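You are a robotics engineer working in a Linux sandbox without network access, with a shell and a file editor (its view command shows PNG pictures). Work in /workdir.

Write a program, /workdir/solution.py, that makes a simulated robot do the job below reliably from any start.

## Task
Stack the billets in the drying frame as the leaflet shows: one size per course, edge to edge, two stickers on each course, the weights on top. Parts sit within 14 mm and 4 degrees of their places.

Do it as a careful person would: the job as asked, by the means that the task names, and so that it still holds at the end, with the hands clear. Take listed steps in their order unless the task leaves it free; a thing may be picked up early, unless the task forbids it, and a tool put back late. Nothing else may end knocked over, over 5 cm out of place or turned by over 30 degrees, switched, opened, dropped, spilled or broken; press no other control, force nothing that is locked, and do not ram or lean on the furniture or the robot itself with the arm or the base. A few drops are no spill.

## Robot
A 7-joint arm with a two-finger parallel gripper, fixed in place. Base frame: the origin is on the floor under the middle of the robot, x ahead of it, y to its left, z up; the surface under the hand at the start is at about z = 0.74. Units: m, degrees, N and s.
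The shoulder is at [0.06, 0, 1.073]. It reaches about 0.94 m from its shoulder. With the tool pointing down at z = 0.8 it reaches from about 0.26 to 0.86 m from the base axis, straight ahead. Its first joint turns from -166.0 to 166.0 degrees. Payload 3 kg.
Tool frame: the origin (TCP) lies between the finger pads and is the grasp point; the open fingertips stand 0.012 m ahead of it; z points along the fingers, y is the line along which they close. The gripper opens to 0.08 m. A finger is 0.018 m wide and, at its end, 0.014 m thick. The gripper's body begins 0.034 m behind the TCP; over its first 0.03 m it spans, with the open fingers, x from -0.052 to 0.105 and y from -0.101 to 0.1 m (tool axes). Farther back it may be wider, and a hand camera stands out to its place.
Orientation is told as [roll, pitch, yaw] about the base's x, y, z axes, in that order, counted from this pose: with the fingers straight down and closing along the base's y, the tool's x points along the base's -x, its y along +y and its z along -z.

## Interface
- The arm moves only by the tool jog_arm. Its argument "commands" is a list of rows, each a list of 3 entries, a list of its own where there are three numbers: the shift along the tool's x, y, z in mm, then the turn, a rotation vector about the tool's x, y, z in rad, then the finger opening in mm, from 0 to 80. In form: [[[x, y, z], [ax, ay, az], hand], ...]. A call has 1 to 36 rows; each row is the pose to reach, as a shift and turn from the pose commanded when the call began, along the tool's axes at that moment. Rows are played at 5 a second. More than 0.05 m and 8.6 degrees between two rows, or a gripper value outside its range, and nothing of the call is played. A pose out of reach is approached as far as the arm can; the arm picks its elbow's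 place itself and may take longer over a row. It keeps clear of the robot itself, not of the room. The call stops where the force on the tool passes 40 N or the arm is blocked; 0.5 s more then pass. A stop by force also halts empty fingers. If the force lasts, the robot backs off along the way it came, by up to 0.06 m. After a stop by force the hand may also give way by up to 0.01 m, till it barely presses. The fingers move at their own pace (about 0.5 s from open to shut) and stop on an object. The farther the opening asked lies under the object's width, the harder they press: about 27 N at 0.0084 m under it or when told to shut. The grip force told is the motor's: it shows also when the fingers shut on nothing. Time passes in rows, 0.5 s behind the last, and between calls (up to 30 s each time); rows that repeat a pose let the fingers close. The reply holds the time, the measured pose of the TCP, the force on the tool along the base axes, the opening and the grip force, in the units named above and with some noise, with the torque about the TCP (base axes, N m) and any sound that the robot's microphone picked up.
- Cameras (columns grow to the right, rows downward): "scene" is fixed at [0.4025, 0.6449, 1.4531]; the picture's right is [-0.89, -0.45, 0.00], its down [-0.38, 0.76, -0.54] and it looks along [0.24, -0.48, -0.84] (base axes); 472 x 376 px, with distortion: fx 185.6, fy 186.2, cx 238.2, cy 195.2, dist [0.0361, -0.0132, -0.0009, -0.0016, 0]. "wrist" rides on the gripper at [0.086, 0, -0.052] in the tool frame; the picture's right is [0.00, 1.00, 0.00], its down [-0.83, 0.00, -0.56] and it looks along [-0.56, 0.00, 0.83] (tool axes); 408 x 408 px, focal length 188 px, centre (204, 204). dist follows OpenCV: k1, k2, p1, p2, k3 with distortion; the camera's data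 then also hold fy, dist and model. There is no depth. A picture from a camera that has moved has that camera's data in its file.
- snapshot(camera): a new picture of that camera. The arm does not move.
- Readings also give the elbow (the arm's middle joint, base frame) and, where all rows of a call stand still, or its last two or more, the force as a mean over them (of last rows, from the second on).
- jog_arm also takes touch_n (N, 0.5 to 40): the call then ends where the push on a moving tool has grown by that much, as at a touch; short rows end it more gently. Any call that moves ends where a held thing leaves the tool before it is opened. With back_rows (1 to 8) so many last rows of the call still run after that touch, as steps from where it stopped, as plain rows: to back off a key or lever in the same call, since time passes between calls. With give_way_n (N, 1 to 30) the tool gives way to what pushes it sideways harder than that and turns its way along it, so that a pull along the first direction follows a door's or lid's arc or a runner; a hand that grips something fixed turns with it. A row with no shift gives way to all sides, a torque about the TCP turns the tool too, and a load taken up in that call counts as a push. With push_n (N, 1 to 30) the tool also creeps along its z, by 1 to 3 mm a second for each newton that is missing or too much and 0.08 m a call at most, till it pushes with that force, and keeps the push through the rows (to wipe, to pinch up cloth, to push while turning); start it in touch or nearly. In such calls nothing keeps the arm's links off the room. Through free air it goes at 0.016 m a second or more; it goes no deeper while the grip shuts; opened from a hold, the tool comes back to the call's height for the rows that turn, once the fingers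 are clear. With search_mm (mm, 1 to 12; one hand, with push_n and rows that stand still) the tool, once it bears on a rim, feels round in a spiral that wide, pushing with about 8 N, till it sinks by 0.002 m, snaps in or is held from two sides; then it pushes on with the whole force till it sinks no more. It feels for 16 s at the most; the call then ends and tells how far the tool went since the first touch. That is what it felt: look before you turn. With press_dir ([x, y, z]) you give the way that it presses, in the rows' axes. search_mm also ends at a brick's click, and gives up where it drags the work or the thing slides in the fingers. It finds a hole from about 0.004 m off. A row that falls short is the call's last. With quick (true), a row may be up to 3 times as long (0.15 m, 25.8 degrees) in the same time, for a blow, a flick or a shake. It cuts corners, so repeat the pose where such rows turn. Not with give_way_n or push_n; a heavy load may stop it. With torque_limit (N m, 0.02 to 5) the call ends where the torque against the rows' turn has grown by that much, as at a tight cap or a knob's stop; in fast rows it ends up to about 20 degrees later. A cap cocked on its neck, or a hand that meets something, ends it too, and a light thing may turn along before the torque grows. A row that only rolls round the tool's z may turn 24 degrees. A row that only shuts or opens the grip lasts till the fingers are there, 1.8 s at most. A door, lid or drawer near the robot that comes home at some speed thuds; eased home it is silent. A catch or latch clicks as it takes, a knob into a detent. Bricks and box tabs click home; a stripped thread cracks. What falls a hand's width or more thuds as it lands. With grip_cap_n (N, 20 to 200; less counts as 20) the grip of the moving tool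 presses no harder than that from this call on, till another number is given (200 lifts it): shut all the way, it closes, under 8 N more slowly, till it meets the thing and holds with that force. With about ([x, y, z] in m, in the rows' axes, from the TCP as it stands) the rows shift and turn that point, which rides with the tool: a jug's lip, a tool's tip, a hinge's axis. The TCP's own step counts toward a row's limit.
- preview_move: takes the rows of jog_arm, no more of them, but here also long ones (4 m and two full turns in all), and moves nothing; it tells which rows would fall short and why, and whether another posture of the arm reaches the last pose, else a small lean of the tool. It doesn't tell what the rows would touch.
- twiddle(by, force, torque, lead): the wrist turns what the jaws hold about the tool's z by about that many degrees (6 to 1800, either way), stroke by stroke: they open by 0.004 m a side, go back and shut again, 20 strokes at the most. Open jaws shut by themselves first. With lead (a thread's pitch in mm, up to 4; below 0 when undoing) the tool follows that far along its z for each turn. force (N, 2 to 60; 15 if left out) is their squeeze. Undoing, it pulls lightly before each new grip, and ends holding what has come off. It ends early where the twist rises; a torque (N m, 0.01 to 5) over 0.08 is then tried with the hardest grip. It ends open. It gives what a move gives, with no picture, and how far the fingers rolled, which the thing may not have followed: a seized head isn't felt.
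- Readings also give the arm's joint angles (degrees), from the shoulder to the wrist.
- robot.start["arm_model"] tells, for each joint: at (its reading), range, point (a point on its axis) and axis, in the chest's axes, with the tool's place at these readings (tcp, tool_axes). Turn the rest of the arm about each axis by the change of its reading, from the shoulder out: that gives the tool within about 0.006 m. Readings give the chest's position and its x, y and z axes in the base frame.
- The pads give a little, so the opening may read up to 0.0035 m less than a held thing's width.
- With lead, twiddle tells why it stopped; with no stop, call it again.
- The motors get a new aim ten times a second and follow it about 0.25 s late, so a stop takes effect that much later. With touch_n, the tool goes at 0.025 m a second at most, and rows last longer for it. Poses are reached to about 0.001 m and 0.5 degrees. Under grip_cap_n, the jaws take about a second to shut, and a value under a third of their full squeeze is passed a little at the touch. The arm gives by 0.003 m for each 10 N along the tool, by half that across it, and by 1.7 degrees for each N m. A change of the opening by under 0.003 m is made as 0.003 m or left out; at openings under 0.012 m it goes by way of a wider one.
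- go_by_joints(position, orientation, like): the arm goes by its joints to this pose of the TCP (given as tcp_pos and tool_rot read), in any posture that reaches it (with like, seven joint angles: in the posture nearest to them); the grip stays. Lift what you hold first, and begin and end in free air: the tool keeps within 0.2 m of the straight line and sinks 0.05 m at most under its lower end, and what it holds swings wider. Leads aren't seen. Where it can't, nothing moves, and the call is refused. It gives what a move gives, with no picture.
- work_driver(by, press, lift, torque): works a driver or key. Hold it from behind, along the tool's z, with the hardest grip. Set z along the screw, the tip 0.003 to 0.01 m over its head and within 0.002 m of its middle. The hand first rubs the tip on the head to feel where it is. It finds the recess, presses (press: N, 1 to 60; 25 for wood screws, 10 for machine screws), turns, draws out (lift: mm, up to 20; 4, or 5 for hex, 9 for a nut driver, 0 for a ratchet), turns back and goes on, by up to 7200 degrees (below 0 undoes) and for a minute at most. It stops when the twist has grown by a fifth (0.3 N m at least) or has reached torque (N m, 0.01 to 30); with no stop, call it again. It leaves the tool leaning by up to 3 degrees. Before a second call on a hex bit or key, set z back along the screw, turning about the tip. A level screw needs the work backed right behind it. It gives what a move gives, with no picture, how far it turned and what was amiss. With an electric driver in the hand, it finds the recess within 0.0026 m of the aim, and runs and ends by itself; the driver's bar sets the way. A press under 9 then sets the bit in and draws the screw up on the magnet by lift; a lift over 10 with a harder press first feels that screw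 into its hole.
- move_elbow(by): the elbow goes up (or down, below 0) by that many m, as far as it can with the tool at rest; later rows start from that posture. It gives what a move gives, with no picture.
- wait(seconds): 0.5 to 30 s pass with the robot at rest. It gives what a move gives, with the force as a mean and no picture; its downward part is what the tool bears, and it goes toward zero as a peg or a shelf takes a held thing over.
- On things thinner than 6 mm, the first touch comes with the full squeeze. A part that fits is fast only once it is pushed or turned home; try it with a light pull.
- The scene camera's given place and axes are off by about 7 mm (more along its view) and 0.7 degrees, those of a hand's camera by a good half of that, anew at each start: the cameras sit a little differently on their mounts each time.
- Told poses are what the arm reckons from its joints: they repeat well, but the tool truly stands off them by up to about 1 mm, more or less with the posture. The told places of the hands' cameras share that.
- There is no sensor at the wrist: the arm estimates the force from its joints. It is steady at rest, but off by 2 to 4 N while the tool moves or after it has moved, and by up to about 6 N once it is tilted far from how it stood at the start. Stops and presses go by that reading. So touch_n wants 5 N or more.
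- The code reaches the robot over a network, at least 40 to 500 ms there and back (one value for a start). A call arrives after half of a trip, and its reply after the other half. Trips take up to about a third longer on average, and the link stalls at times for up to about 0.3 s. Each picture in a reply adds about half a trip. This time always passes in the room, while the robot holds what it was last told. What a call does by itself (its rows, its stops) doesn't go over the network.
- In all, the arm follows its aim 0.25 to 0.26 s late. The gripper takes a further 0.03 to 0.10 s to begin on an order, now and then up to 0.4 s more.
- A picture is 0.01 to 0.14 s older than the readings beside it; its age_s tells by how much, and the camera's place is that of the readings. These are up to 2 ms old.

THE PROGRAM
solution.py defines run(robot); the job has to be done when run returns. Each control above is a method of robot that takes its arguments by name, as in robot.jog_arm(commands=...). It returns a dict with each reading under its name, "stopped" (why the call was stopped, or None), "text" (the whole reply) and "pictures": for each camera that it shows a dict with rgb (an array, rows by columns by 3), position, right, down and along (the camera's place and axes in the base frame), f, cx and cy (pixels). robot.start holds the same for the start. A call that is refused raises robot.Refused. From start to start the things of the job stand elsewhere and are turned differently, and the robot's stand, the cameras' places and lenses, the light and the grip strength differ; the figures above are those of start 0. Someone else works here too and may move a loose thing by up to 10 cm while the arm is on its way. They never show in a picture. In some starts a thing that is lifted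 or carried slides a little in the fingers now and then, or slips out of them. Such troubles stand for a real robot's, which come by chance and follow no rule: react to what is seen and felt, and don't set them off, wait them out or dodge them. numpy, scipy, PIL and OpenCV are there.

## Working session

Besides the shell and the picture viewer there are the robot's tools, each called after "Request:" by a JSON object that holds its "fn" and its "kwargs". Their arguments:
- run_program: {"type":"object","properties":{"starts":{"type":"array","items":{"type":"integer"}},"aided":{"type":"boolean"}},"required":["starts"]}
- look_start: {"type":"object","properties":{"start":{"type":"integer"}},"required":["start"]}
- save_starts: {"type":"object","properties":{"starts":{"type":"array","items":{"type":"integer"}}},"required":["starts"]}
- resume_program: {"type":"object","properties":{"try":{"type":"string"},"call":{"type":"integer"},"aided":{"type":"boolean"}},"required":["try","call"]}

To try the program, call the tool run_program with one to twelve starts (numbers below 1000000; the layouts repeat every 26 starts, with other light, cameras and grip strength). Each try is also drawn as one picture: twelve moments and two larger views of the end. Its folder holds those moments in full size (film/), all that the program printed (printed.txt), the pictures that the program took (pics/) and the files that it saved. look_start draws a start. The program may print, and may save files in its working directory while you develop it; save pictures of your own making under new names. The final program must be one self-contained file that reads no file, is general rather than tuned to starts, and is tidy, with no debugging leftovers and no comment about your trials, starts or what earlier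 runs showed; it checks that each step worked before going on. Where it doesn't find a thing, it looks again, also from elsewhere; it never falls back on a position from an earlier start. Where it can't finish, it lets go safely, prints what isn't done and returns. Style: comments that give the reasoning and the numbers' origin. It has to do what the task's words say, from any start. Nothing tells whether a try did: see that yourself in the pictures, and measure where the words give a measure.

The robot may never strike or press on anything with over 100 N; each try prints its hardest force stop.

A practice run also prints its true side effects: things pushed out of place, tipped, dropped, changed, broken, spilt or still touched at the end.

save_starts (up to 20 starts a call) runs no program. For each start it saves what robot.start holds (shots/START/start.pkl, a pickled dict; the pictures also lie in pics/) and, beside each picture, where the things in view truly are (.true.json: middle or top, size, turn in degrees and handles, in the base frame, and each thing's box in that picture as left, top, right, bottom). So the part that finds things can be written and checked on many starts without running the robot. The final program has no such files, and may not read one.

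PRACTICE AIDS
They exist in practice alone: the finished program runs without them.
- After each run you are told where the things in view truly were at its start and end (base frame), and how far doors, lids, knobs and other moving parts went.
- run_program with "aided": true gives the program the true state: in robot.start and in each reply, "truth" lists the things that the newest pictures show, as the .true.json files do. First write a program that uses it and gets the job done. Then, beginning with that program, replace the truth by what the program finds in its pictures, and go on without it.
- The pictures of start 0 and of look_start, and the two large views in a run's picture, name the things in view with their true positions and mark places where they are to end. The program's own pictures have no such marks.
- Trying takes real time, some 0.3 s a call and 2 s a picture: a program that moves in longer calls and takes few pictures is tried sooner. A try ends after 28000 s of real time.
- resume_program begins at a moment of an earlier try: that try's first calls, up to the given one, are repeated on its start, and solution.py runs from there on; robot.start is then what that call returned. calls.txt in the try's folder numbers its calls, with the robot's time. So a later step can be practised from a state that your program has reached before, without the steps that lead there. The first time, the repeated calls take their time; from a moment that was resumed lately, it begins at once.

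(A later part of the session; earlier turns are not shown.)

Request:
{"fn": "run_program", "kwargs": {"starts": [239,240,241,242,243,244,245,246,247,248,249,250]}}

```text
start 239: the program ran to its end; ended at 1578 s after 666 calls; force stops 0; side effects: none; picture: runs/057_start239/film.png
truly, at the start (base frame, m): drying frame middle [0.422, -0.238, 0.83], turned -133.0 degrees; short square billet middle [0.578, -0.037, 0.755], turned -135.0 degrees; short square billet middle [0.656, 0.093, 0.755], turned -136.0 degrees; short square billet middle [0.216, -0.404, 0.755], turned -126.0 degrees; short square billet middle [0.107, -0.528, 0.755], turned -138.0 degrees; short square billet middle [-0.02, -0.708, 0.755], turned -138.0 degrees; short sticker middle [0.728, -0.172, 0.748], turned -48.0 degrees; short sticker middle [0.314, -0.58, 0.748], turned -40.0 degrees; short narrow billet middle [0.615, 0.016, 0.752], turned -138.0 degrees; short narrow billet middle [0.776, 0.219, 0.752], turned 42.0 degrees; short narrow billet middle [0.268, -0.338, 0.752], turned -138.0 degrees; short narrow billet middle [0.034, -0.609, 0.752], turned -120.0 degrees; short sticker middle [0.924, -0.15, 0.748], turned 64.0 degrees; short sticker middle [0.383, -0.591, 0.748], turned -49.0 degrees; short wide billet middle [0.527, -0.097, 0.749], turned -135.0 degrees; short wide billet middle [0.744, 0.121, 0.749], turned -141.0 degrees
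truly, at the end (base frame, m): drying frame middle [0.422, -0.238, 0.83], turned -133.0 degrees; short square billet middle [0.448, -0.212, 0.785], turned -133.0 degrees; short square billet middle [0.398, -0.261, 0.785], turned 47.0 degrees; short square billet middle [0.471, -0.186, 0.785], turned -133.0 degrees; short square billet middle [0.424, -0.237, 0.785], turned -133.0 degrees; short square billet middle [0.377, -0.29, 0.785], turned -133.0 degrees; short sticker middle [0.494, -0.306, 0.848], turned -43.0 degrees; short narrow billet middle [0.466, -0.188, 0.828], turned 47.0 degrees; short narrow billet middle [0.408, -0.254, 0.828], turned 47.0 degrees; short narrow billet middle [0.378, -0.286, 0.828], turned -133.0 degrees; short narrow billet middle [0.439, -0.223, 0.828], turned -133.0 degrees; short sticker middle [0.349, -0.168, 0.882], turned -43.0 degrees; short wide billet middle [0.385, -0.282, 0.865], turned -134.0 degrees; short wide billet middle [0.421, -0.236, 0.865], turned 46.0 degrees; short wide billet middle [0.463, -0.196, 0.865], turned -134.0 degrees; short sticker middle [0.495, -0.306, 0.882], turned -43.0 degrees
The stack is complete.

start 240: the program ran to its end; ended at 1619 s after 814 calls; force stops 0; side effects: none; picture: runs/057_start240/film.png
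truly, at the start (base frame, m): drying frame middle [0.505, 0.286, 0.83], turned -48.0 degrees; short square billet middle [0.284, 0.455, 0.755], turned -46.0 degrees; short square billet middle [0.13, 0.525, 0.755], turned -43.0 degrees; short square billet middle [0.641, 0.069, 0.755], turned -45.0 degrees; short square billet middle [0.75, -0.033, 0.755], turned -49.0 degrees; short square billet middle [0.917, -0.117, 0.755], turned -50.0 degrees; short sticker middle [0.446, 0.599, 0.748], turned 25.0 degrees; short sticker middle [0.626, 0.125, 0.748], turned -46.0 degrees; short narrow billet middle [0.18, 0.464, 0.752], turned -48.0 degrees; short narrow billet middle [0.036, 0.665, 0.752], turned -54.0 degrees; short narrow billet middle [0.405, 0.141, 0.752], turned 44.0 degrees; short narrow billet middle [0.753, -0.143, 0.752], turned 129.0 degrees; short sticker middle [0.283, 0.78, 0.748], turned -121.0 degrees; short sticker middle [0.819, 0.149, 0.748], turned 42.0 degrees; short wide billet middle [0.307, 0.363, 0.749], turned -44.0 degrees; short wide billet middle [0.076, 0.574, 0.749], turned -47.0 degrees
truly, at the end (base frame, m): drying frame middle [0.505, 0.286, 0.83], turned -48.0 degrees; short square billet middle [0.555, 0.234, 0.785], turned 132.0 degrees; short square billet middle [0.529, 0.259, 0.785], turned -48.0 degrees; short square billet middle [0.506, 0.285, 0.785], turned -48.0 degrees; short square billet middle [0.484, 0.312, 0.785], turned -48.0 degrees; short square billet middle [0.464, 0.341, 0.785], turned -48.0 degrees; short narrow billet middle [0.522, 0.271, 0.828], turned -48.0 degrees; short narrow billet middle [0.492, 0.303, 0.828], turned -48.0 degrees; short narrow billet middle [0.551, 0.238, 0.828],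 turned -48.0 degrees; short narrow billet middle [0.464, 0.337, 0.828], turned 132.0 degrees; short sticker middle [0.579, 0.353, 0.882], turned -138.0 degrees; short wide billet middle [0.467, 0.328, 0.865], turned 132.0 degrees; short wide billet middle [0.546, 0.244, 0.865], turned -48.0 degrees; short wide billet middle [0.508, 0.287, 0.865], turned -48.0 degrees; short sticker middle [0.431, 0.22, 0.848], turned 42.0 degrees; short sticker middle [0.43, 0.22, 0.882], turned 42.0 degrees
Looking again: the rows must be a list of 1 to 36 entries
The stack is complete.

start 241: the program ran to its end; ended at 1510 s after 686 calls; force stops 0; side effects: none; picture: runs/057_start241/film.png
truly, at the start (base frame, m): drying frame middle [0.466, 0.045, 0.83], turned 173.0 degrees; short square billet middle [0.492, 0.336, 0.755], turned -92.0 degrees; short square billet middle [0.474, 0.487, 0.755], turned -89.0 degrees; short square billet middle [0.556, -0.206, 0.755], turned -87.0 degrees; short square billet middle [0.541, -0.352, 0.755], turned -91.0 degrees; short square billet middle [0.556, -0.542, 0.755], turned -74.0 degrees; short sticker middle [0.68, 0.324, 0.748], turned 3.0 degrees; short sticker middle [0.842, -0.282, 0.748], turned -176.0 degrees; short narrow billet middle [0.505, 0.409, 0.752], turned -94.0 degrees; short narrow billet middle [0.505, 0.663, 0.752], turned -83.0 degrees; short narrow billet middle [0.484, -0.127, 0.752], turned -90.0 degrees; short narrow billet middle [0.467, -0.442, 0.752], turned 93.0 degrees; short sticker middle [0.826, 0.393, 0.748], turned -141.0 degrees; short sticker middle [0.728, -0.223, 0.748], turned 2.0 degrees; short wide billet middle [0.469, 0.237, 0.749], turned -93.0 degrees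; short wide billet middle [0.479, 0.578, 0.749], turned -90.0 degrees
truly, at the end (base frame, m): drying frame middle [0.466, 0.045, 0.83], turned 173.0 degrees; short square billet middle [0.43, 0.05, 0.785], turned 172.0 degrees; short square billet middle [0.499, 0.041, 0.785], turned -8.0 degrees; short square billet middle [0.395, 0.053, 0.785], turned -8.0 degrees; short square billet middle [0.465, 0.045, 0.785], turned -8.0 degrees; short square billet middle [0.534, 0.039, 0.785], turned -8.0 degrees; short sticker middle [0.455, -0.054, 0.848], turned 83.0 degrees; short narrow billet middle [0.487, 0.046, 0.828], turned 172.0 degrees; short narrow billet middle [0.531, 0.04, 0.828], turned 172.0 degrees; short narrow billet middle [0.399, 0.055, 0.828], turned 172.0 degrees; short narrow billet middle [0.443, 0.05, 0.828], turned 172.0 degrees; short sticker middle [0.48, 0.145, 0.882], turned -98.0 degrees; short wide billet middle [0.466, 0.051, 0.865], turned -8.0 degrees; short wide billet middle [0.523, 0.039, 0.865], turned -8.0 degrees; short wide billet middle [0.408, 0.054, 0.865], turned -8.0 degrees; short sticker middle [0.453, -0.053, 0.882], turned 83.0 degrees
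The stack is complete.

start 242: the program ran to its end; ended at 1555 s after 704 calls; force stops 0; side effects: none; picture: runs/057_start242/film.png
truly, at the start (base frame, m): drying frame middle [0.49, -0.038, 0.83], turned -89.0 degrees; short square billet middle [0.433, 0.232, 0.755], turned -88.0 degrees; short square billet middle [0.554, 0.397, 0.755], turned 89.0 degrees; short square billet middle [0.447, -0.302, 0.755], turned -89.0 degrees; short square billet middle [0.451, -0.442, 0.755], turned -91.0 degrees; short square billet middle [0.413, -0.605, 0.755], turned -88.0 degrees; short sticker middle [0.617, 0.253, 0.748], turned -9.0 degrees; short sticker middle [0.638, -0.309, 0.748], turned -1.0 degrees; short narrow billet middle [0.413, 0.299, 0.752], turned -90.0 degrees; short narrow billet middle [0.433, 0.592, 0.752], turned -90.0 degrees; short narrow billet middle [0.412, -0.231, 0.752], turned -86.0 degrees; short narrow billet middle [0.431, -0.532, 0.752], turned -94.0 degrees; short sticker middle [0.692, 0.204, 0.748], turned -7.0 degrees; short sticker middle [0.687, -0.274, 0.748], turned 3.0 degrees; short wide billet middle [0.406, 0.153, 0.749], turned 91.0 degrees; short wide billet middle [0.42, 0.487, 0.749], turned 102.0 degrees
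truly, at the end (base frame, m): drying frame middle [0.49, -0.038, 0.83], turned -89.0 degrees; short square billet middle [0.488, -0.001, 0.785], turned -89.0 degrees; short square billet middle [0.492, -0.106, 0.785], turned -89.0 degrees; short narrow billet middle [0.491, -0.059, 0.828], turned 91.0 degrees; short narrow billet middle [0.492, -0.103, 0.828], turned -89.0 degrees; short sticker middle [0.591, -0.035, 0.848], turned 1.0 degrees; short wide billet middle [0.492, -0.095, 0.865], turned 91.0 degrees; short wide billet middle [0.491, -0.037, 0.865], turned 91.0 degrees; short wide billet middle [0.491, 0.021, 0.865], turned -89.0 degrees; short sticker middle [0.59, -0.034, 0.882], turned -179.0 degrees; short sticker middle [0.391, -0.037, 0.882], turned -179.0 degrees; steel weight middle [0.591, -0.036, 0.897], turned 91.0 degrees; steel weight middle [0.39, -0.04, 0.897], turned -89.0 degrees
The stack is complete.

start 243: the program ran to its end; ended at 1356 s after 687 calls; force stops 0; side effects: none; picture: runs/057_start243/film.png
truly, at the start (base frame, m): drying frame middle [0.461, -0.246, 0.83], turned -140.0 degrees; short square billet middle [0.602, 0.023, 0.755], turned -134.0 degrees; short square billet middle [0.758, 0.05, 0.755], turned -139.0 degrees; short square billet middle [0.276, -0.428, 0.755], turned -137.0 degrees; short square billet middle [0.13, -0.499, 0.755], turned -133.0 degrees; short square billet middle [-0.01, -0.603, 0.755], turned -126.0 degrees; short sticker middle [0.749, -0.15, 0.748], turned -43.0 degrees; short sticker middle [0.283, -0.755, 0.748], turned -11.0 degrees; short narrow billet middle [0.637, 0.075, 0.752], turned -135.0 degrees; short narrow billet middle [0.817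, 0.239, 0.752], turned 45.0 degrees; short narrow billet middle [0.308, -0.343, 0.752], turned -135.0 degrees; short narrow billet middle [0.077, -0.54, 0.752], turned -135.0 degrees; short sticker middle [0.781, -0.185, 0.748], turned -44.0 degrees; short sticker middle [0.403, -0.569, 0.748], turned -52.0 degrees; short wide billet middle [0.572, -0.073, 0.749], turned -141.0 degrees; short wide billet middle [0.859, 0.095, 0.749], turned 45.0 degrees
truly, at the end (base frame, m): drying frame middle [0.461, -0.246, 0.83], turned -140.0 degrees; short square billet middle [0.461, -0.246, 0.785], turned 39.0 degrees; short square billet middle [0.517, -0.204, 0.785], turned 39.0 degrees; short square billet middle [0.409, -0.293, 0.785], turned 39.0 degrees; short square billet middle [0.434, -0.268, 0.785], turned -141.0 degrees; short square billet middle [0.49, -0.226, 0.785], turned -141.0 degrees; short sticker middle [0.525, -0.322, 0.808], turned -51.0 degrees; short sticker middle [0.397, -0.17, 0.882], turned -50.0 degrees; short narrow billet middle [0.444, -0.26, 0.828], turned 39.0 degrees; short narrow billet middle [0.479, -0.233, 0.828], turned -141.0 degrees; short narrow billet middle [0.513, -0.205, 0.828], turned -141.0 degrees; short narrow billet middle [0.411, -0.289, 0.828], turned -141.0 degrees; short sticker middle [0.526, -0.322, 0.848], turned -50.0 degrees; short sticker middle [0.397, -0.169, 0.808], turned 130.0 degrees; short wide billet middle [0.507, -0.211, 0.865], turned -140.0 degrees; short wide billet middle [0.462, -0.248, 0.865], turned -140.0 degrees
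The stack is complete.

start 244: the program ran to its end; ended at 1637 s after 805 calls; force stops 1, the hardest at 40 N; side effects: none; picture: runs/057_start244/film.png
truly, at the start (base frame, m): drying frame middle [0.518, 0.03, 0.83], turned -89.0 degrees; short square billet middle [0.436, 0.283, 0.755], turned -90.0 degrees; short square billet middle [0.398, 0.427, 0.755], turned -92.0 degrees; short square billet middle [0.46, -0.262, 0.755], turned -89.0 degrees; short square billet middle [0.453, -0.405, 0.755], turned -89.0 degrees; short square billet middle [0.417, -0.581, 0.755], turned -99.0 degrees; short sticker middle [0.635, 0.315, 0.748], turned 5.0 degrees; short sticker middle [0.762, -0.444, 0.748], turned -73.0 degrees; short narrow billet middle [0.451, 0.353, 0.752], turned -94.0 degrees; short narrow billet middle [0.516, 0.617, 0.752], turned -93.0 degrees; short narrow billet middle [0.473, -0.181, 0.752], turned 88.0 degrees; short narrow billet middle [0.419, -0.476, 0.752], turned -94.0 degrees; short sticker middle [0.696, 0.327, 0.748], turned 0.0 degrees; short sticker middle [0.675, -0.283, 0.748], turned -13.0 degrees; short wide billet middle [0.416, 0.216, 0.749], turned -90.0 degrees; short wide billet middle [0.427, 0.519, 0.749], turned -87.0 degrees
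truly, at the end (base frame, m): drying frame middle [0.518, 0.03, 0.83], turned -89.0 degrees; short square billet middle [0.52, -0.039, 0.785], turned -89.0 degrees; short sticker middle [0.617, 0.032, 0.808], turned 1.0 degrees; short narrow billet middle [0.523, -0.035, 0.828], turned 91.0 degrees; short sticker middle [0.618, 0.032, 0.848], turned 1.0 degrees; short wide billet middle [0.52, -0.027, 0.865], turned 91.0 degrees; short wide billet middle [0.52, 0.031, 0.865], turned -89.0 degrees; short wide billet middle [0.519, 0.089, 0.865], turned -89.0 degrees; short sticker middle [0.619, 0.032, 0.882], turned 1.0 degrees; steel weight middle [0.618, 0.032, 0.897], turned 91.0 degrees; steel weight middle [0.418, 0.028, 0.897], turned -89.0 degrees
Looking again: a weight is not where it was
The stack is complete.

start 245: the program ran to its end; ended at 1784 s after 768 calls; force stops 0; side effects: none; picture: runs/057_start245/film.png
truly, at the start (base frame, m): drying frame middle [0.498, 0.078, 0.83], turned -6.0 degrees; short square billet middle [0.397, 0.332, 0.755], turned -92.0 degrees; short square billet middle [0.44, 0.463, 0.755], turned -90.0 degrees; short square billet middle [0.441, -0.187, 0.755], turned -83.0 degrees; short square billet middle [0.426, -0.35, 0.755], turned -85.0 degrees; short square billet middle [0.399, -0.527, 0.755], turned -90.0 degrees; short sticker middle [0.626, 0.342, 0.748], turned 0.0 degrees; short sticker middle [0.687, -0.412, 0.748], turned -142.0 degrees; short narrow billet middle [0.407, 0.404, 0.752], turned -91.0 degrees; short narrow billet middle [0.429, 0.65, 0.752], turned 91.0 degrees; short narrow billet middle [0.405, -0.109, 0.752], turned -87.0 degrees; short narrow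 billet middle [0.436, -0.427, 0.752], turned -90.0 degrees; short sticker middle [0.679, 0.376, 0.748], turned -3.0 degrees; short sticker middle [0.644, -0.182, 0.748], turned -8.0 degrees; short wide billet middle [0.457, 0.257, 0.749], turned -90.0 degrees; short wide billet middle [0.417, 0.537, 0.749], turned -90.0 degrees
truly, at the end (base frame, m): drying frame middle [0.498, 0.078, 0.83], turned -6.0 degrees; short square billet middle [0.566, 0.076, 0.785], turned 174.0 degrees; short square billet middle [0.496, 0.081, 0.785], turned -6.0 degrees; short square billet middle [0.426, 0.085, 0.785], turned -6.0 degrees; short square billet middle [0.462, 0.085, 0.785], turned -6.0 degrees; short square billet middle [0.531, 0.078, 0.785], turned -6.0 degrees; short narrow billet middle [0.475, 0.084, 0.828], turned -6.0 degrees; short narrow billet middle [0.562, 0.075, 0.828], turned 174.0 degrees; short narrow billet middle [0.431, 0.087, 0.828], turned -6.0 degrees; short narrow billet middle [0.519, 0.079, 0.828], turned -6.0 degrees; short sticker middle [0.509, 0.178, 0.848], turned -96.0 degrees; short wide billet middle [0.439, 0.087, 0.865], turned -6.0 degrees; short wide billet middle [0.555, 0.075, 0.865], turned -6.0 degrees; short wide billet middle [0.497, 0.081, 0.865], turned -6.0 degrees; short sticker middle [0.488, -0.02, 0.882], turned 85.0 degrees; short sticker middle [0.508, 0.179, 0.882], turned -95.0 degrees
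Looking again: the hand came down on something
The stack is complete.

start 246: the program ran to its end; ended at 1500 s after 722 calls; force stops 0; side effects: none; picture: runs/057_start246/film.png
truly, at the start (base frame, m): drying frame middle [0.398, -0.327, 0.83], turned -34.0 degrees; short square billet middle [0.552, -0.074, 0.755], turned -136.0 degrees; short square billet middle [0.645, 0.049, 0.755], turned -135.0 degrees; short square billet middle [0.181, -0.454, 0.755], turned -138.0 degrees; short square billet middle [0.076, -0.559, 0.755], turned -135.0 degrees; short square billet middle [-0.086, -0.666, 0.755], turned -126.0 degrees; short sticker middle [0.704, -0.192, 0.748], turned -37.0 degrees; short sticker middle [0.309, -0.6, 0.748], turned -44.0 degrees; short narrow billet middle [0.573, -0.003, 0.752], turned -136.0 degrees; short narrow billet middle [0.774, 0.173, 0.752], turned -144.0 degrees; short narrow billet middle [0.213, -0.393, 0.752], turned -137.0 degrees; short narrow billet middle [0.149, -0.755, 0.752], turned 44.0 degrees; short sticker middle [0.732, -0.249, 0.748], turned -48.0 degrees; short sticker middle [0.332, -0.653, 0.748], turned -40.0 degrees; short wide billet middle [0.492, -0.145, 0.749], turned -138.0 degrees; short wide billet middle [0.675, 0.111, 0.749], turned -135.0 degrees
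truly, at the end (base frame, m): drying frame middle [0.398, -0.327, 0.83], turned -34.0 degrees; short square billet middle [0.457, -0.365, 0.785], turned 146.0 degrees; short square billet middle [0.398, -0.327, 0.785], turned -34.0 degrees; short square billet middle [0.428, -0.345, 0.785], turned -34.0 degrees; short sticker middle [0.455, -0.244, 0.808], turned -124.0 degrees; short narrow billet middle [0.416, -0.338, 0.828], turned 145.0 degrees; short narrow billet middle [0.453, -0.363, 0.828], turned 145.0 degrees; short sticker middle [0.455, -0.244, 0.848], turned -124.0 degrees; short wide billet middle [0.35, -0.294, 0.865], turned 146.0 degrees; short wide billet middle [0.448, -0.357, 0.865], turned -34.0 degrees; short wide billet middle [0.399, -0.325, 0.865], turned -34.0 degrees; short sticker middle [0.342, -0.41, 0.882], turned -124.0 degrees; short sticker middle [0.458, -0.245, 0.882], turned -124.0 degrees; steel weight middle [0.455, -0.244, 0.897], turned -34.0 degrees; steel weight middle [0.343, -0.409, 0.897], turned -34.0 degrees; leaflet middle [0.699, -0.614, 0.873], turned -135.0 degrees
Looking again: the part slipped out of the fingers
The stack is complete.

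start 247: the program ran to its end; ended at 1564 s after 802 calls; force stops 0; side effects: none; picture: runs/057_start247/film.png
truly, at the start (base frame, m): drying frame middle [0.363, 0.309, 0.83], turned -129.0 degrees; short square billet middle [0.181, 0.493, 0.755], turned -46.0 degrees; short square billet middle [0.078, 0.609, 0.755], turned -52.0 degrees; short square billet middle [0.52, 0.11, 0.755], turned 137.0 degrees; short square billet middle [0.644, -0.001, 0.755], turned -51.0 degrees; short square billet middle [0.91, -0.025, 0.755], turned 140.0 degrees; short sticker middle [0.324, 0.64, 0.748], turned 53.0 degrees; short sticker middle [0.79, 0.292, 0.748], turned -142.0 degrees; short narrow billet middle [0.116, 0.532, 0.752], turned 138.0 degrees; short narrow billet middle [-0.039, 0.762, 0.752], turned -58.0 degrees; short narrow billet middle [0.503, 0.182, 0.752], turned -45.0 degrees; short narrow billet middle [0.739, -0.031, 0.752], turned -45.0 degrees; short sticker middle [0.209, 0.822, 0.748], turned 49.0 degrees; short sticker middle [0.575, 0.397, 0.748], turned -141.0 degrees; short wide billet middle [0.245, 0.443, 0.749], turned -48.0 degrees; short wide billet middle [0.024, 0.676, 0.749], turned -41.0 degrees
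truly, at the end (base frame, m): drying frame middle [0.363, 0.309, 0.83], turned -129.0 degrees; short square billet middle [0.34, 0.281, 0.785], turned 51.0 degrees; short square billet middle [0.383, 0.336, 0.785], turned 51.0 degrees; short square billet middle [0.317, 0.255, 0.785], turned -129.0 degrees; short square billet middle [0.361, 0.309, 0.785], turned 51.0 degrees; short square billet middle [0.405, 0.364, 0.785], turned -129.0 degrees; short narrow billet middle [0.32, 0.258, 0.828], turned -129.0 degrees; short narrow billet middle [0.403, 0.361, 0.828], turned -129.0 degrees; short narrow billet middle [0.348, 0.292, 0.828], turned 51.0 degrees; short narrow billet middle [0.375, 0.327, 0.828], turned 51.0 degrees; short sticker middle [0.442, 0.247, 0.882], turned -39.0 degrees; short sticker middle [0.442, 0.248, 0.848], turned 141.0 degrees; short wide billet middle [0.361, 0.31, 0.865], turned -129.0 degrees; short wide billet middle [0.398, 0.355, 0.865], turned 51.0 degrees; short wide billet middle [0.325, 0.265, 0.865], turned 51.0 degrees; short sticker middle [0.286, 0.373, 0.848], turned -39.0 degrees
Looking again: the weight lies too close to the frame for this move
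The stack is complete.

start 248: the program ran to its end; ended at 1609 s after 737 calls; force stops 0; side effects: none; picture: runs/057_start248/film.png
truly, at the start (base frame, m): drying frame middle [0.583, -0.001, 0.83], turned -86.0 degrees; short square billet middle [0.532, 0.293, 0.755], turned -89.0 degrees; short square billet middle [0.511, 0.425, 0.755], turned -90.0 degrees; short square billet middle [0.518, -0.255, 0.755], turned -91.0 degrees; short square billet middle [0.525, -0.407, 0.755], turned -89.0 degrees; short square billet middle [0.542, -0.555, 0.755], turned -90.0 degrees; short sticker middle [0.737, 0.306, 0.748], turned -3.0 degrees; short sticker middle [0.74, -0.265, 0.748], turned 2.0 degrees; short narrow billet middle [0.508, 0.359, 0.752], turned -87.0 degrees; short narrow billet middle [0.567, 0.614, 0.752], turned -89.0 degrees; short narrow billet middle [0.515, -0.175, 0.752], turned -88.0 degrees; short narrow billet middle [0.545, -0.487, 0.752], turned -93.0 degrees; short sticker middle [0.792, 0.331, 0.748], turned 3.0 degrees; short sticker middle [0.791, -0.274, 0.748], turned -1.0 degrees; short wide billet middle [0.511, 0.209, 0.749], turned -92.0 degrees; short wide billet middle [0.59, 0.535, 0.749], turned -90.0 degrees
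truly, at the end (base frame, m): drying frame middle [0.583, -0.001, 0.83], turned -86.0 degrees; short square billet middle [0.581, 0.036, 0.785], turned -86.0 degrees; short square billet middle [0.585, -0.034, 0.785], turned 94.0 degrees; short square billet middle [0.581, 0.071, 0.785], turned -86.0 degrees; short square billet middle [0.584, 0.001, 0.785], turned -86.0 degrees; short square billet middle [0.589, -0.069, 0.785], turned -86.0 degrees; short narrow billet middle [0.578, 0.067, 0.828], turned 94.0 degrees; short narrow billet middle [0.586, -0.021, 0.828], turned 94.0 degrees; short narrow billet middle [0.587, -0.065, 0.828], turned -86.0 degrees; short narrow billet middle [0.582, 0.023, 0.828], turned -86.0 degrees; short sticker middle [0.683, 0.006, 0.882], turned 4.0 degrees; short sticker middle [0.684, 0.006, 0.848], turned 4.0 degrees; short wide billet middle [0.581, 0.058, 0.865], turned -86.0 degrees; short wide billet middle [0.589, -0.057, 0.865], turned -86.0 degrees; short wide billet middle [0.584, 0.0, 0.865], turned -86.0 degrees; short sticker middle [0.483, -0.007, 0.882], turned -176.0 degrees
Looking again: the narrow billet lies too close to the frame for this move
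The stack is complete.

start 249: the program ran to its end; ended at 1776 s after 836 calls; force stops 0; side effects: none; picture: runs/057_start249/film.png
truly, at the start (base frame, m): drying frame middle [0.496, 0.027, 0.83], turned 4.0 degrees; short square billet middle [0.439, 0.278, 0.755], turned -90.0 degrees; short square billet middle [0.44, 0.417, 0.755], turned -89.0 degrees; short square billet middle [0.433, -0.256, 0.755], turned -86.0 degrees; short square billet middle [0.494, -0.401, 0.755], turned -88.0 degrees; short square billet middle [0.628, -0.554, 0.755], turned 89.0 degrees; short sticker middle [0.633, 0.276, 0.748], turned 178.0 degrees; short sticker middle [0.619, -0.216, 0.748], turned 3.0 degrees; short narrow billet middle [0.448, 0.353, 0.752], turned -93.0 degrees; short narrow billet middle [0.617, 0.597, 0.752], turned -82.0 degrees; short narrow billet middle [0.414, -0.184, 0.752], turned -92.0 degrees; short narrow billet middle [0.557, -0.479, 0.752], turned -95.0 degrees; short sticker middle [0.688, 0.243, 0.748], turned 0.0 degrees; short sticker middle [0.697, -0.264, 0.748], turned 1.0 degrees; short wide billet middle [0.447, 0.204, 0.749], turned -91.0 degrees; short wide billet middle [0.429, 0.493, 0.749], turned -88.0 degrees
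truly, at the end (base frame, m): drying frame middle [0.496, 0.027, 0.83], turned 4.0 degrees; short square billet middle [0.528, 0.029, 0.785], turned 4.0 degrees; short square billet middle [0.458, 0.025, 0.785], turned 4.0 degrees; short square billet middle [0.423, 0.022, 0.785], turned 4.0 degrees; short square billet middle [0.493, 0.03, 0.785], turned 4.0 degrees; short square billet middle [0.563, 0.034, 0.785], turned -176.0 degrees; short sticker middle [0.488, 0.127, 0.848], turned -86.0 degrees; short narrow billet middle [0.471, 0.027, 0.828], turned -176.0 degrees; short narrow billet middle [0.559, 0.032, 0.828], turned -176.0 degrees; short narrow billet middle [0.427, 0.023, 0.828], turned 4.0 degrees; short narrow billet middle [0.515, 0.032, 0.828], turned 4.0 degrees; short wide billet middle [0.551, 0.033, 0.865], turned 4.0 degrees; short wide billet middle [0.493, 0.029, 0.865], turned 4.0 degrees; short wide billet middle [0.436, 0.025, 0.865], turned 4.0 degrees; short sticker middle [0.489, 0.127, 0.882], turned -86.0 degrees; short sticker middle [0.503, -0.073, 0.882], turned 94.0 degrees
Looking again: the hand came down on something
The stack is complete.

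start 250: the program ran to its end; ended at 1538 s after 723 calls; force stops 0; side effects: none; picture: runs/057_start250/film.png
truly, at the start (base frame, m): drying frame middle [0.458, 0.093, 0.83], turned -180.0 degrees; short square billet middle [0.447, 0.335, 0.755], turned 91.0 degrees; short square billet middle [0.5, 0.485, 0.755], turned -91.0 degrees; short square billet middle [0.514, -0.211, 0.755], turned -89.0 degrees; short square billet middle [0.409, -0.352, 0.755], turned -85.0 degrees; short square billet middle [0.516, -0.551, 0.755], turned -111.0 degrees; short sticker middle [0.635, 0.335, 0.748], turned -169.0 degrees; short sticker middle [0.743, -0.17, 0.748], turned -172.0 degrees; short narrow billet middle [0.42, 0.404, 0.752], turned -87.0 degrees; short narrow billet middle [0.445, 0.638, 0.752], turned -95.0 degrees; short narrow billet middle [0.454, -0.087, 0.752], turned -100.0 degrees; short narrow billet middle [0.431, -0.435, 0.752], turned -91.0 degrees; short sticker middle [0.714, 0.504, 0.748], turned -177.0 degrees; short sticker middle [0.688, -0.21, 0.748], turned 1.0 degrees; short wide billet middle [0.428, 0.264, 0.749], turned -93.0 degrees; short wide billet middle [0.426, 0.554, 0.749], turned -90.0 degrees
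truly, at the end (base frame, m): drying frame middle [0.458, 0.093, 0.83], turned -180.0 degrees; short square billet middle [0.386, 0.091, 0.785], turned -180.0 degrees; short square billet middle [0.491, 0.096, 0.785], turned -180.0 degrees; short square billet middle [0.456, 0.093, 0.785], turned 0.0 degrees; short square billet middle [0.421, 0.095, 0.785], turned 0.0 degrees; short square billet middle [0.526, 0.099, 0.785], turned 0.0 degrees; short sticker middle [0.459, 0.193, 0.848], turned 90.0 degrees; short narrow billet middle [0.435, 0.093, 0.828], turned -180.0 degrees; short narrow billet middle [0.523, 0.095, 0.828], turned -180.0 degrees; short narrow billet middle [0.391, 0.095, 0.828], turned 0.0 degrees; short narrow billet middle [0.479, 0.095, 0.828], turned 0.0 degrees; short sticker middle [0.458, 0.193, 0.882], turned 90.0 degrees; short sticker middle [0.458, 0.194, 0.808], turned -90.0 degrees; short wide billet middle [0.458, 0.095, 0.865], turned -180.0 degrees; short wide billet middle [0.516, 0.097, 0.865], turned 0.0 degrees; short wide billet middle [0.4, 0.095, 0.865], turned 0.0 degrees
The stack is complete.
```

```bash
cd /workdir && cmp solution.py /tmp/final_v3.py && cmp solution.py runs/057_start250/solution.py && echo "solution.py is the tried file"; grep -i -n -B2 -A1 "refus" runs/057_start240/calls.txt | head; python -c "
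from PIL import Image, ImageDraw
import glob
W=Image.new('RGB',(1800,1040))
for i,s in enumerate(range(239,251)):
    a=Image.open(f'runs/057_start{s}/film.png').crop((760,600,1160,1000)).resize((260,260))
    b=Image.open(sorted(glob.glob(f'runs/057_start{s}/film/11_*'))[0]).crop((70,0,570,400)).resize((325,260))
    ImageDraw.Draw(b).text((5,5),str(s),fill=(255,255,0))
    W.paste(b,((i%3)*600,(i//3)*260));W.paste(a,((i%3)*600+325,(i//3)*260))
W.save('v/a.png')
"
```

```text
solution.py is the tried file
```

View /workdir/v/a.png

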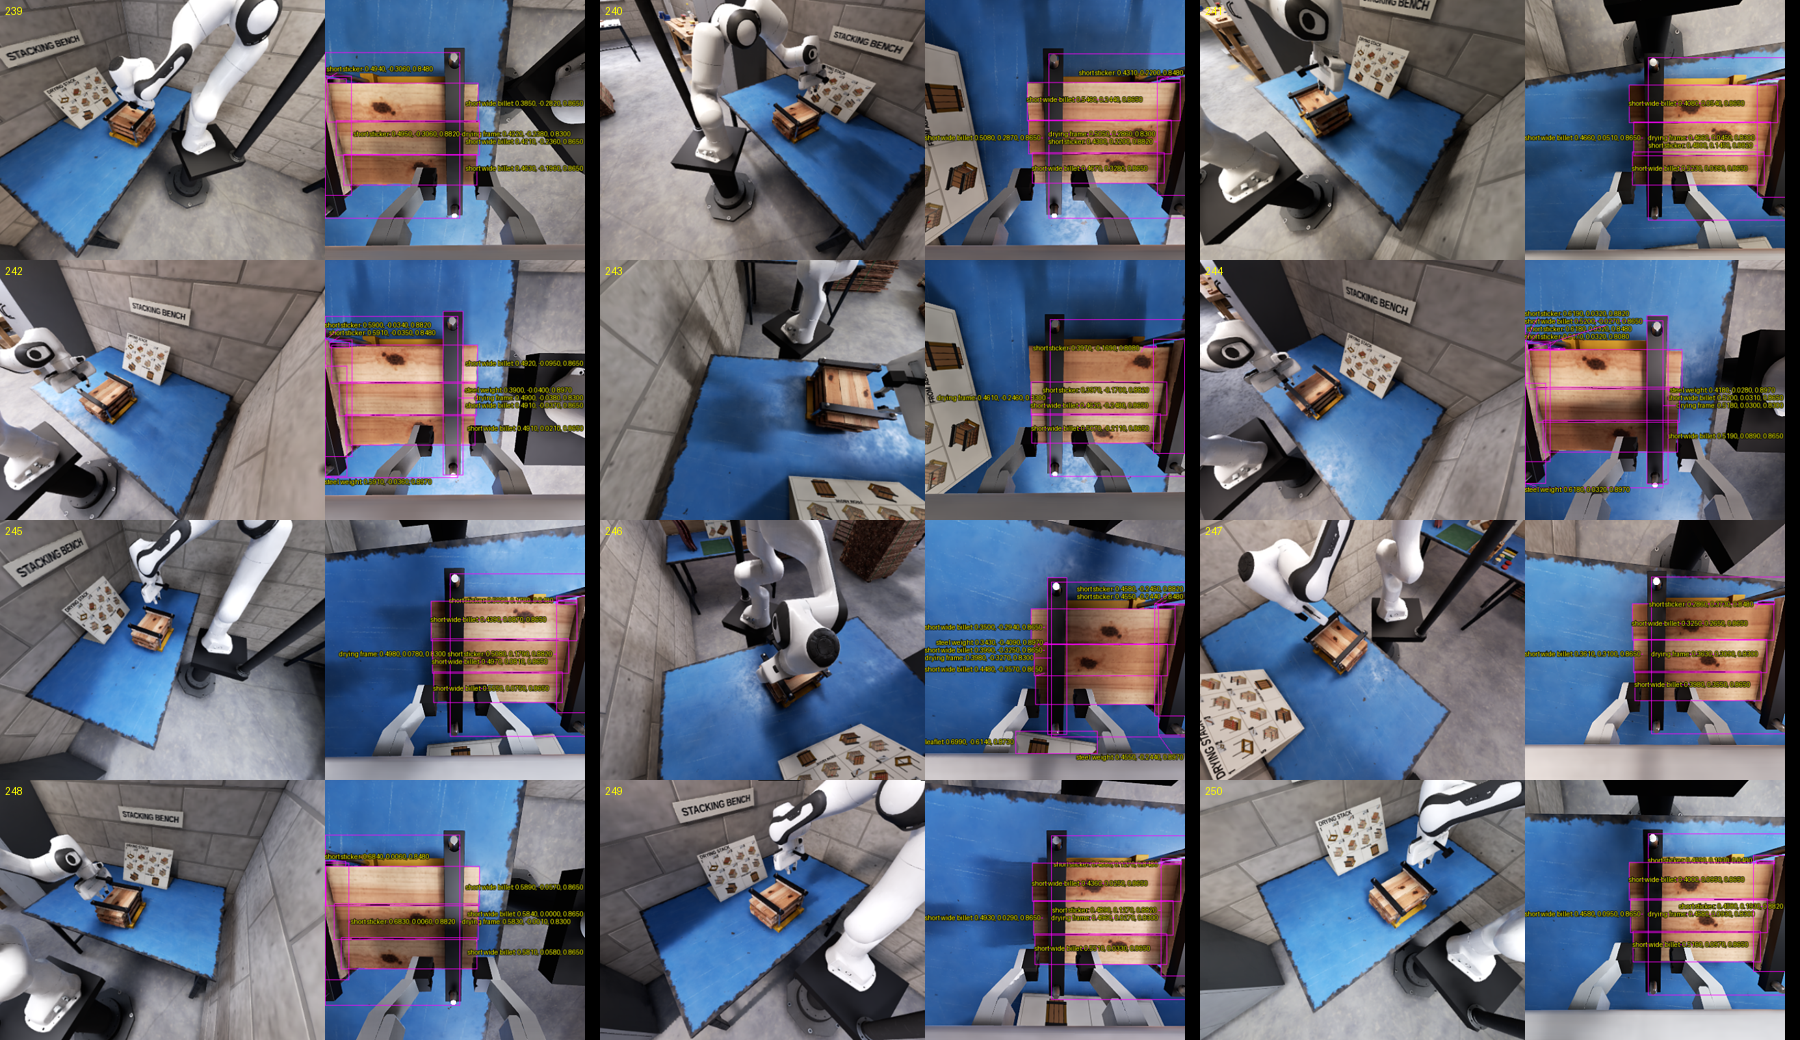

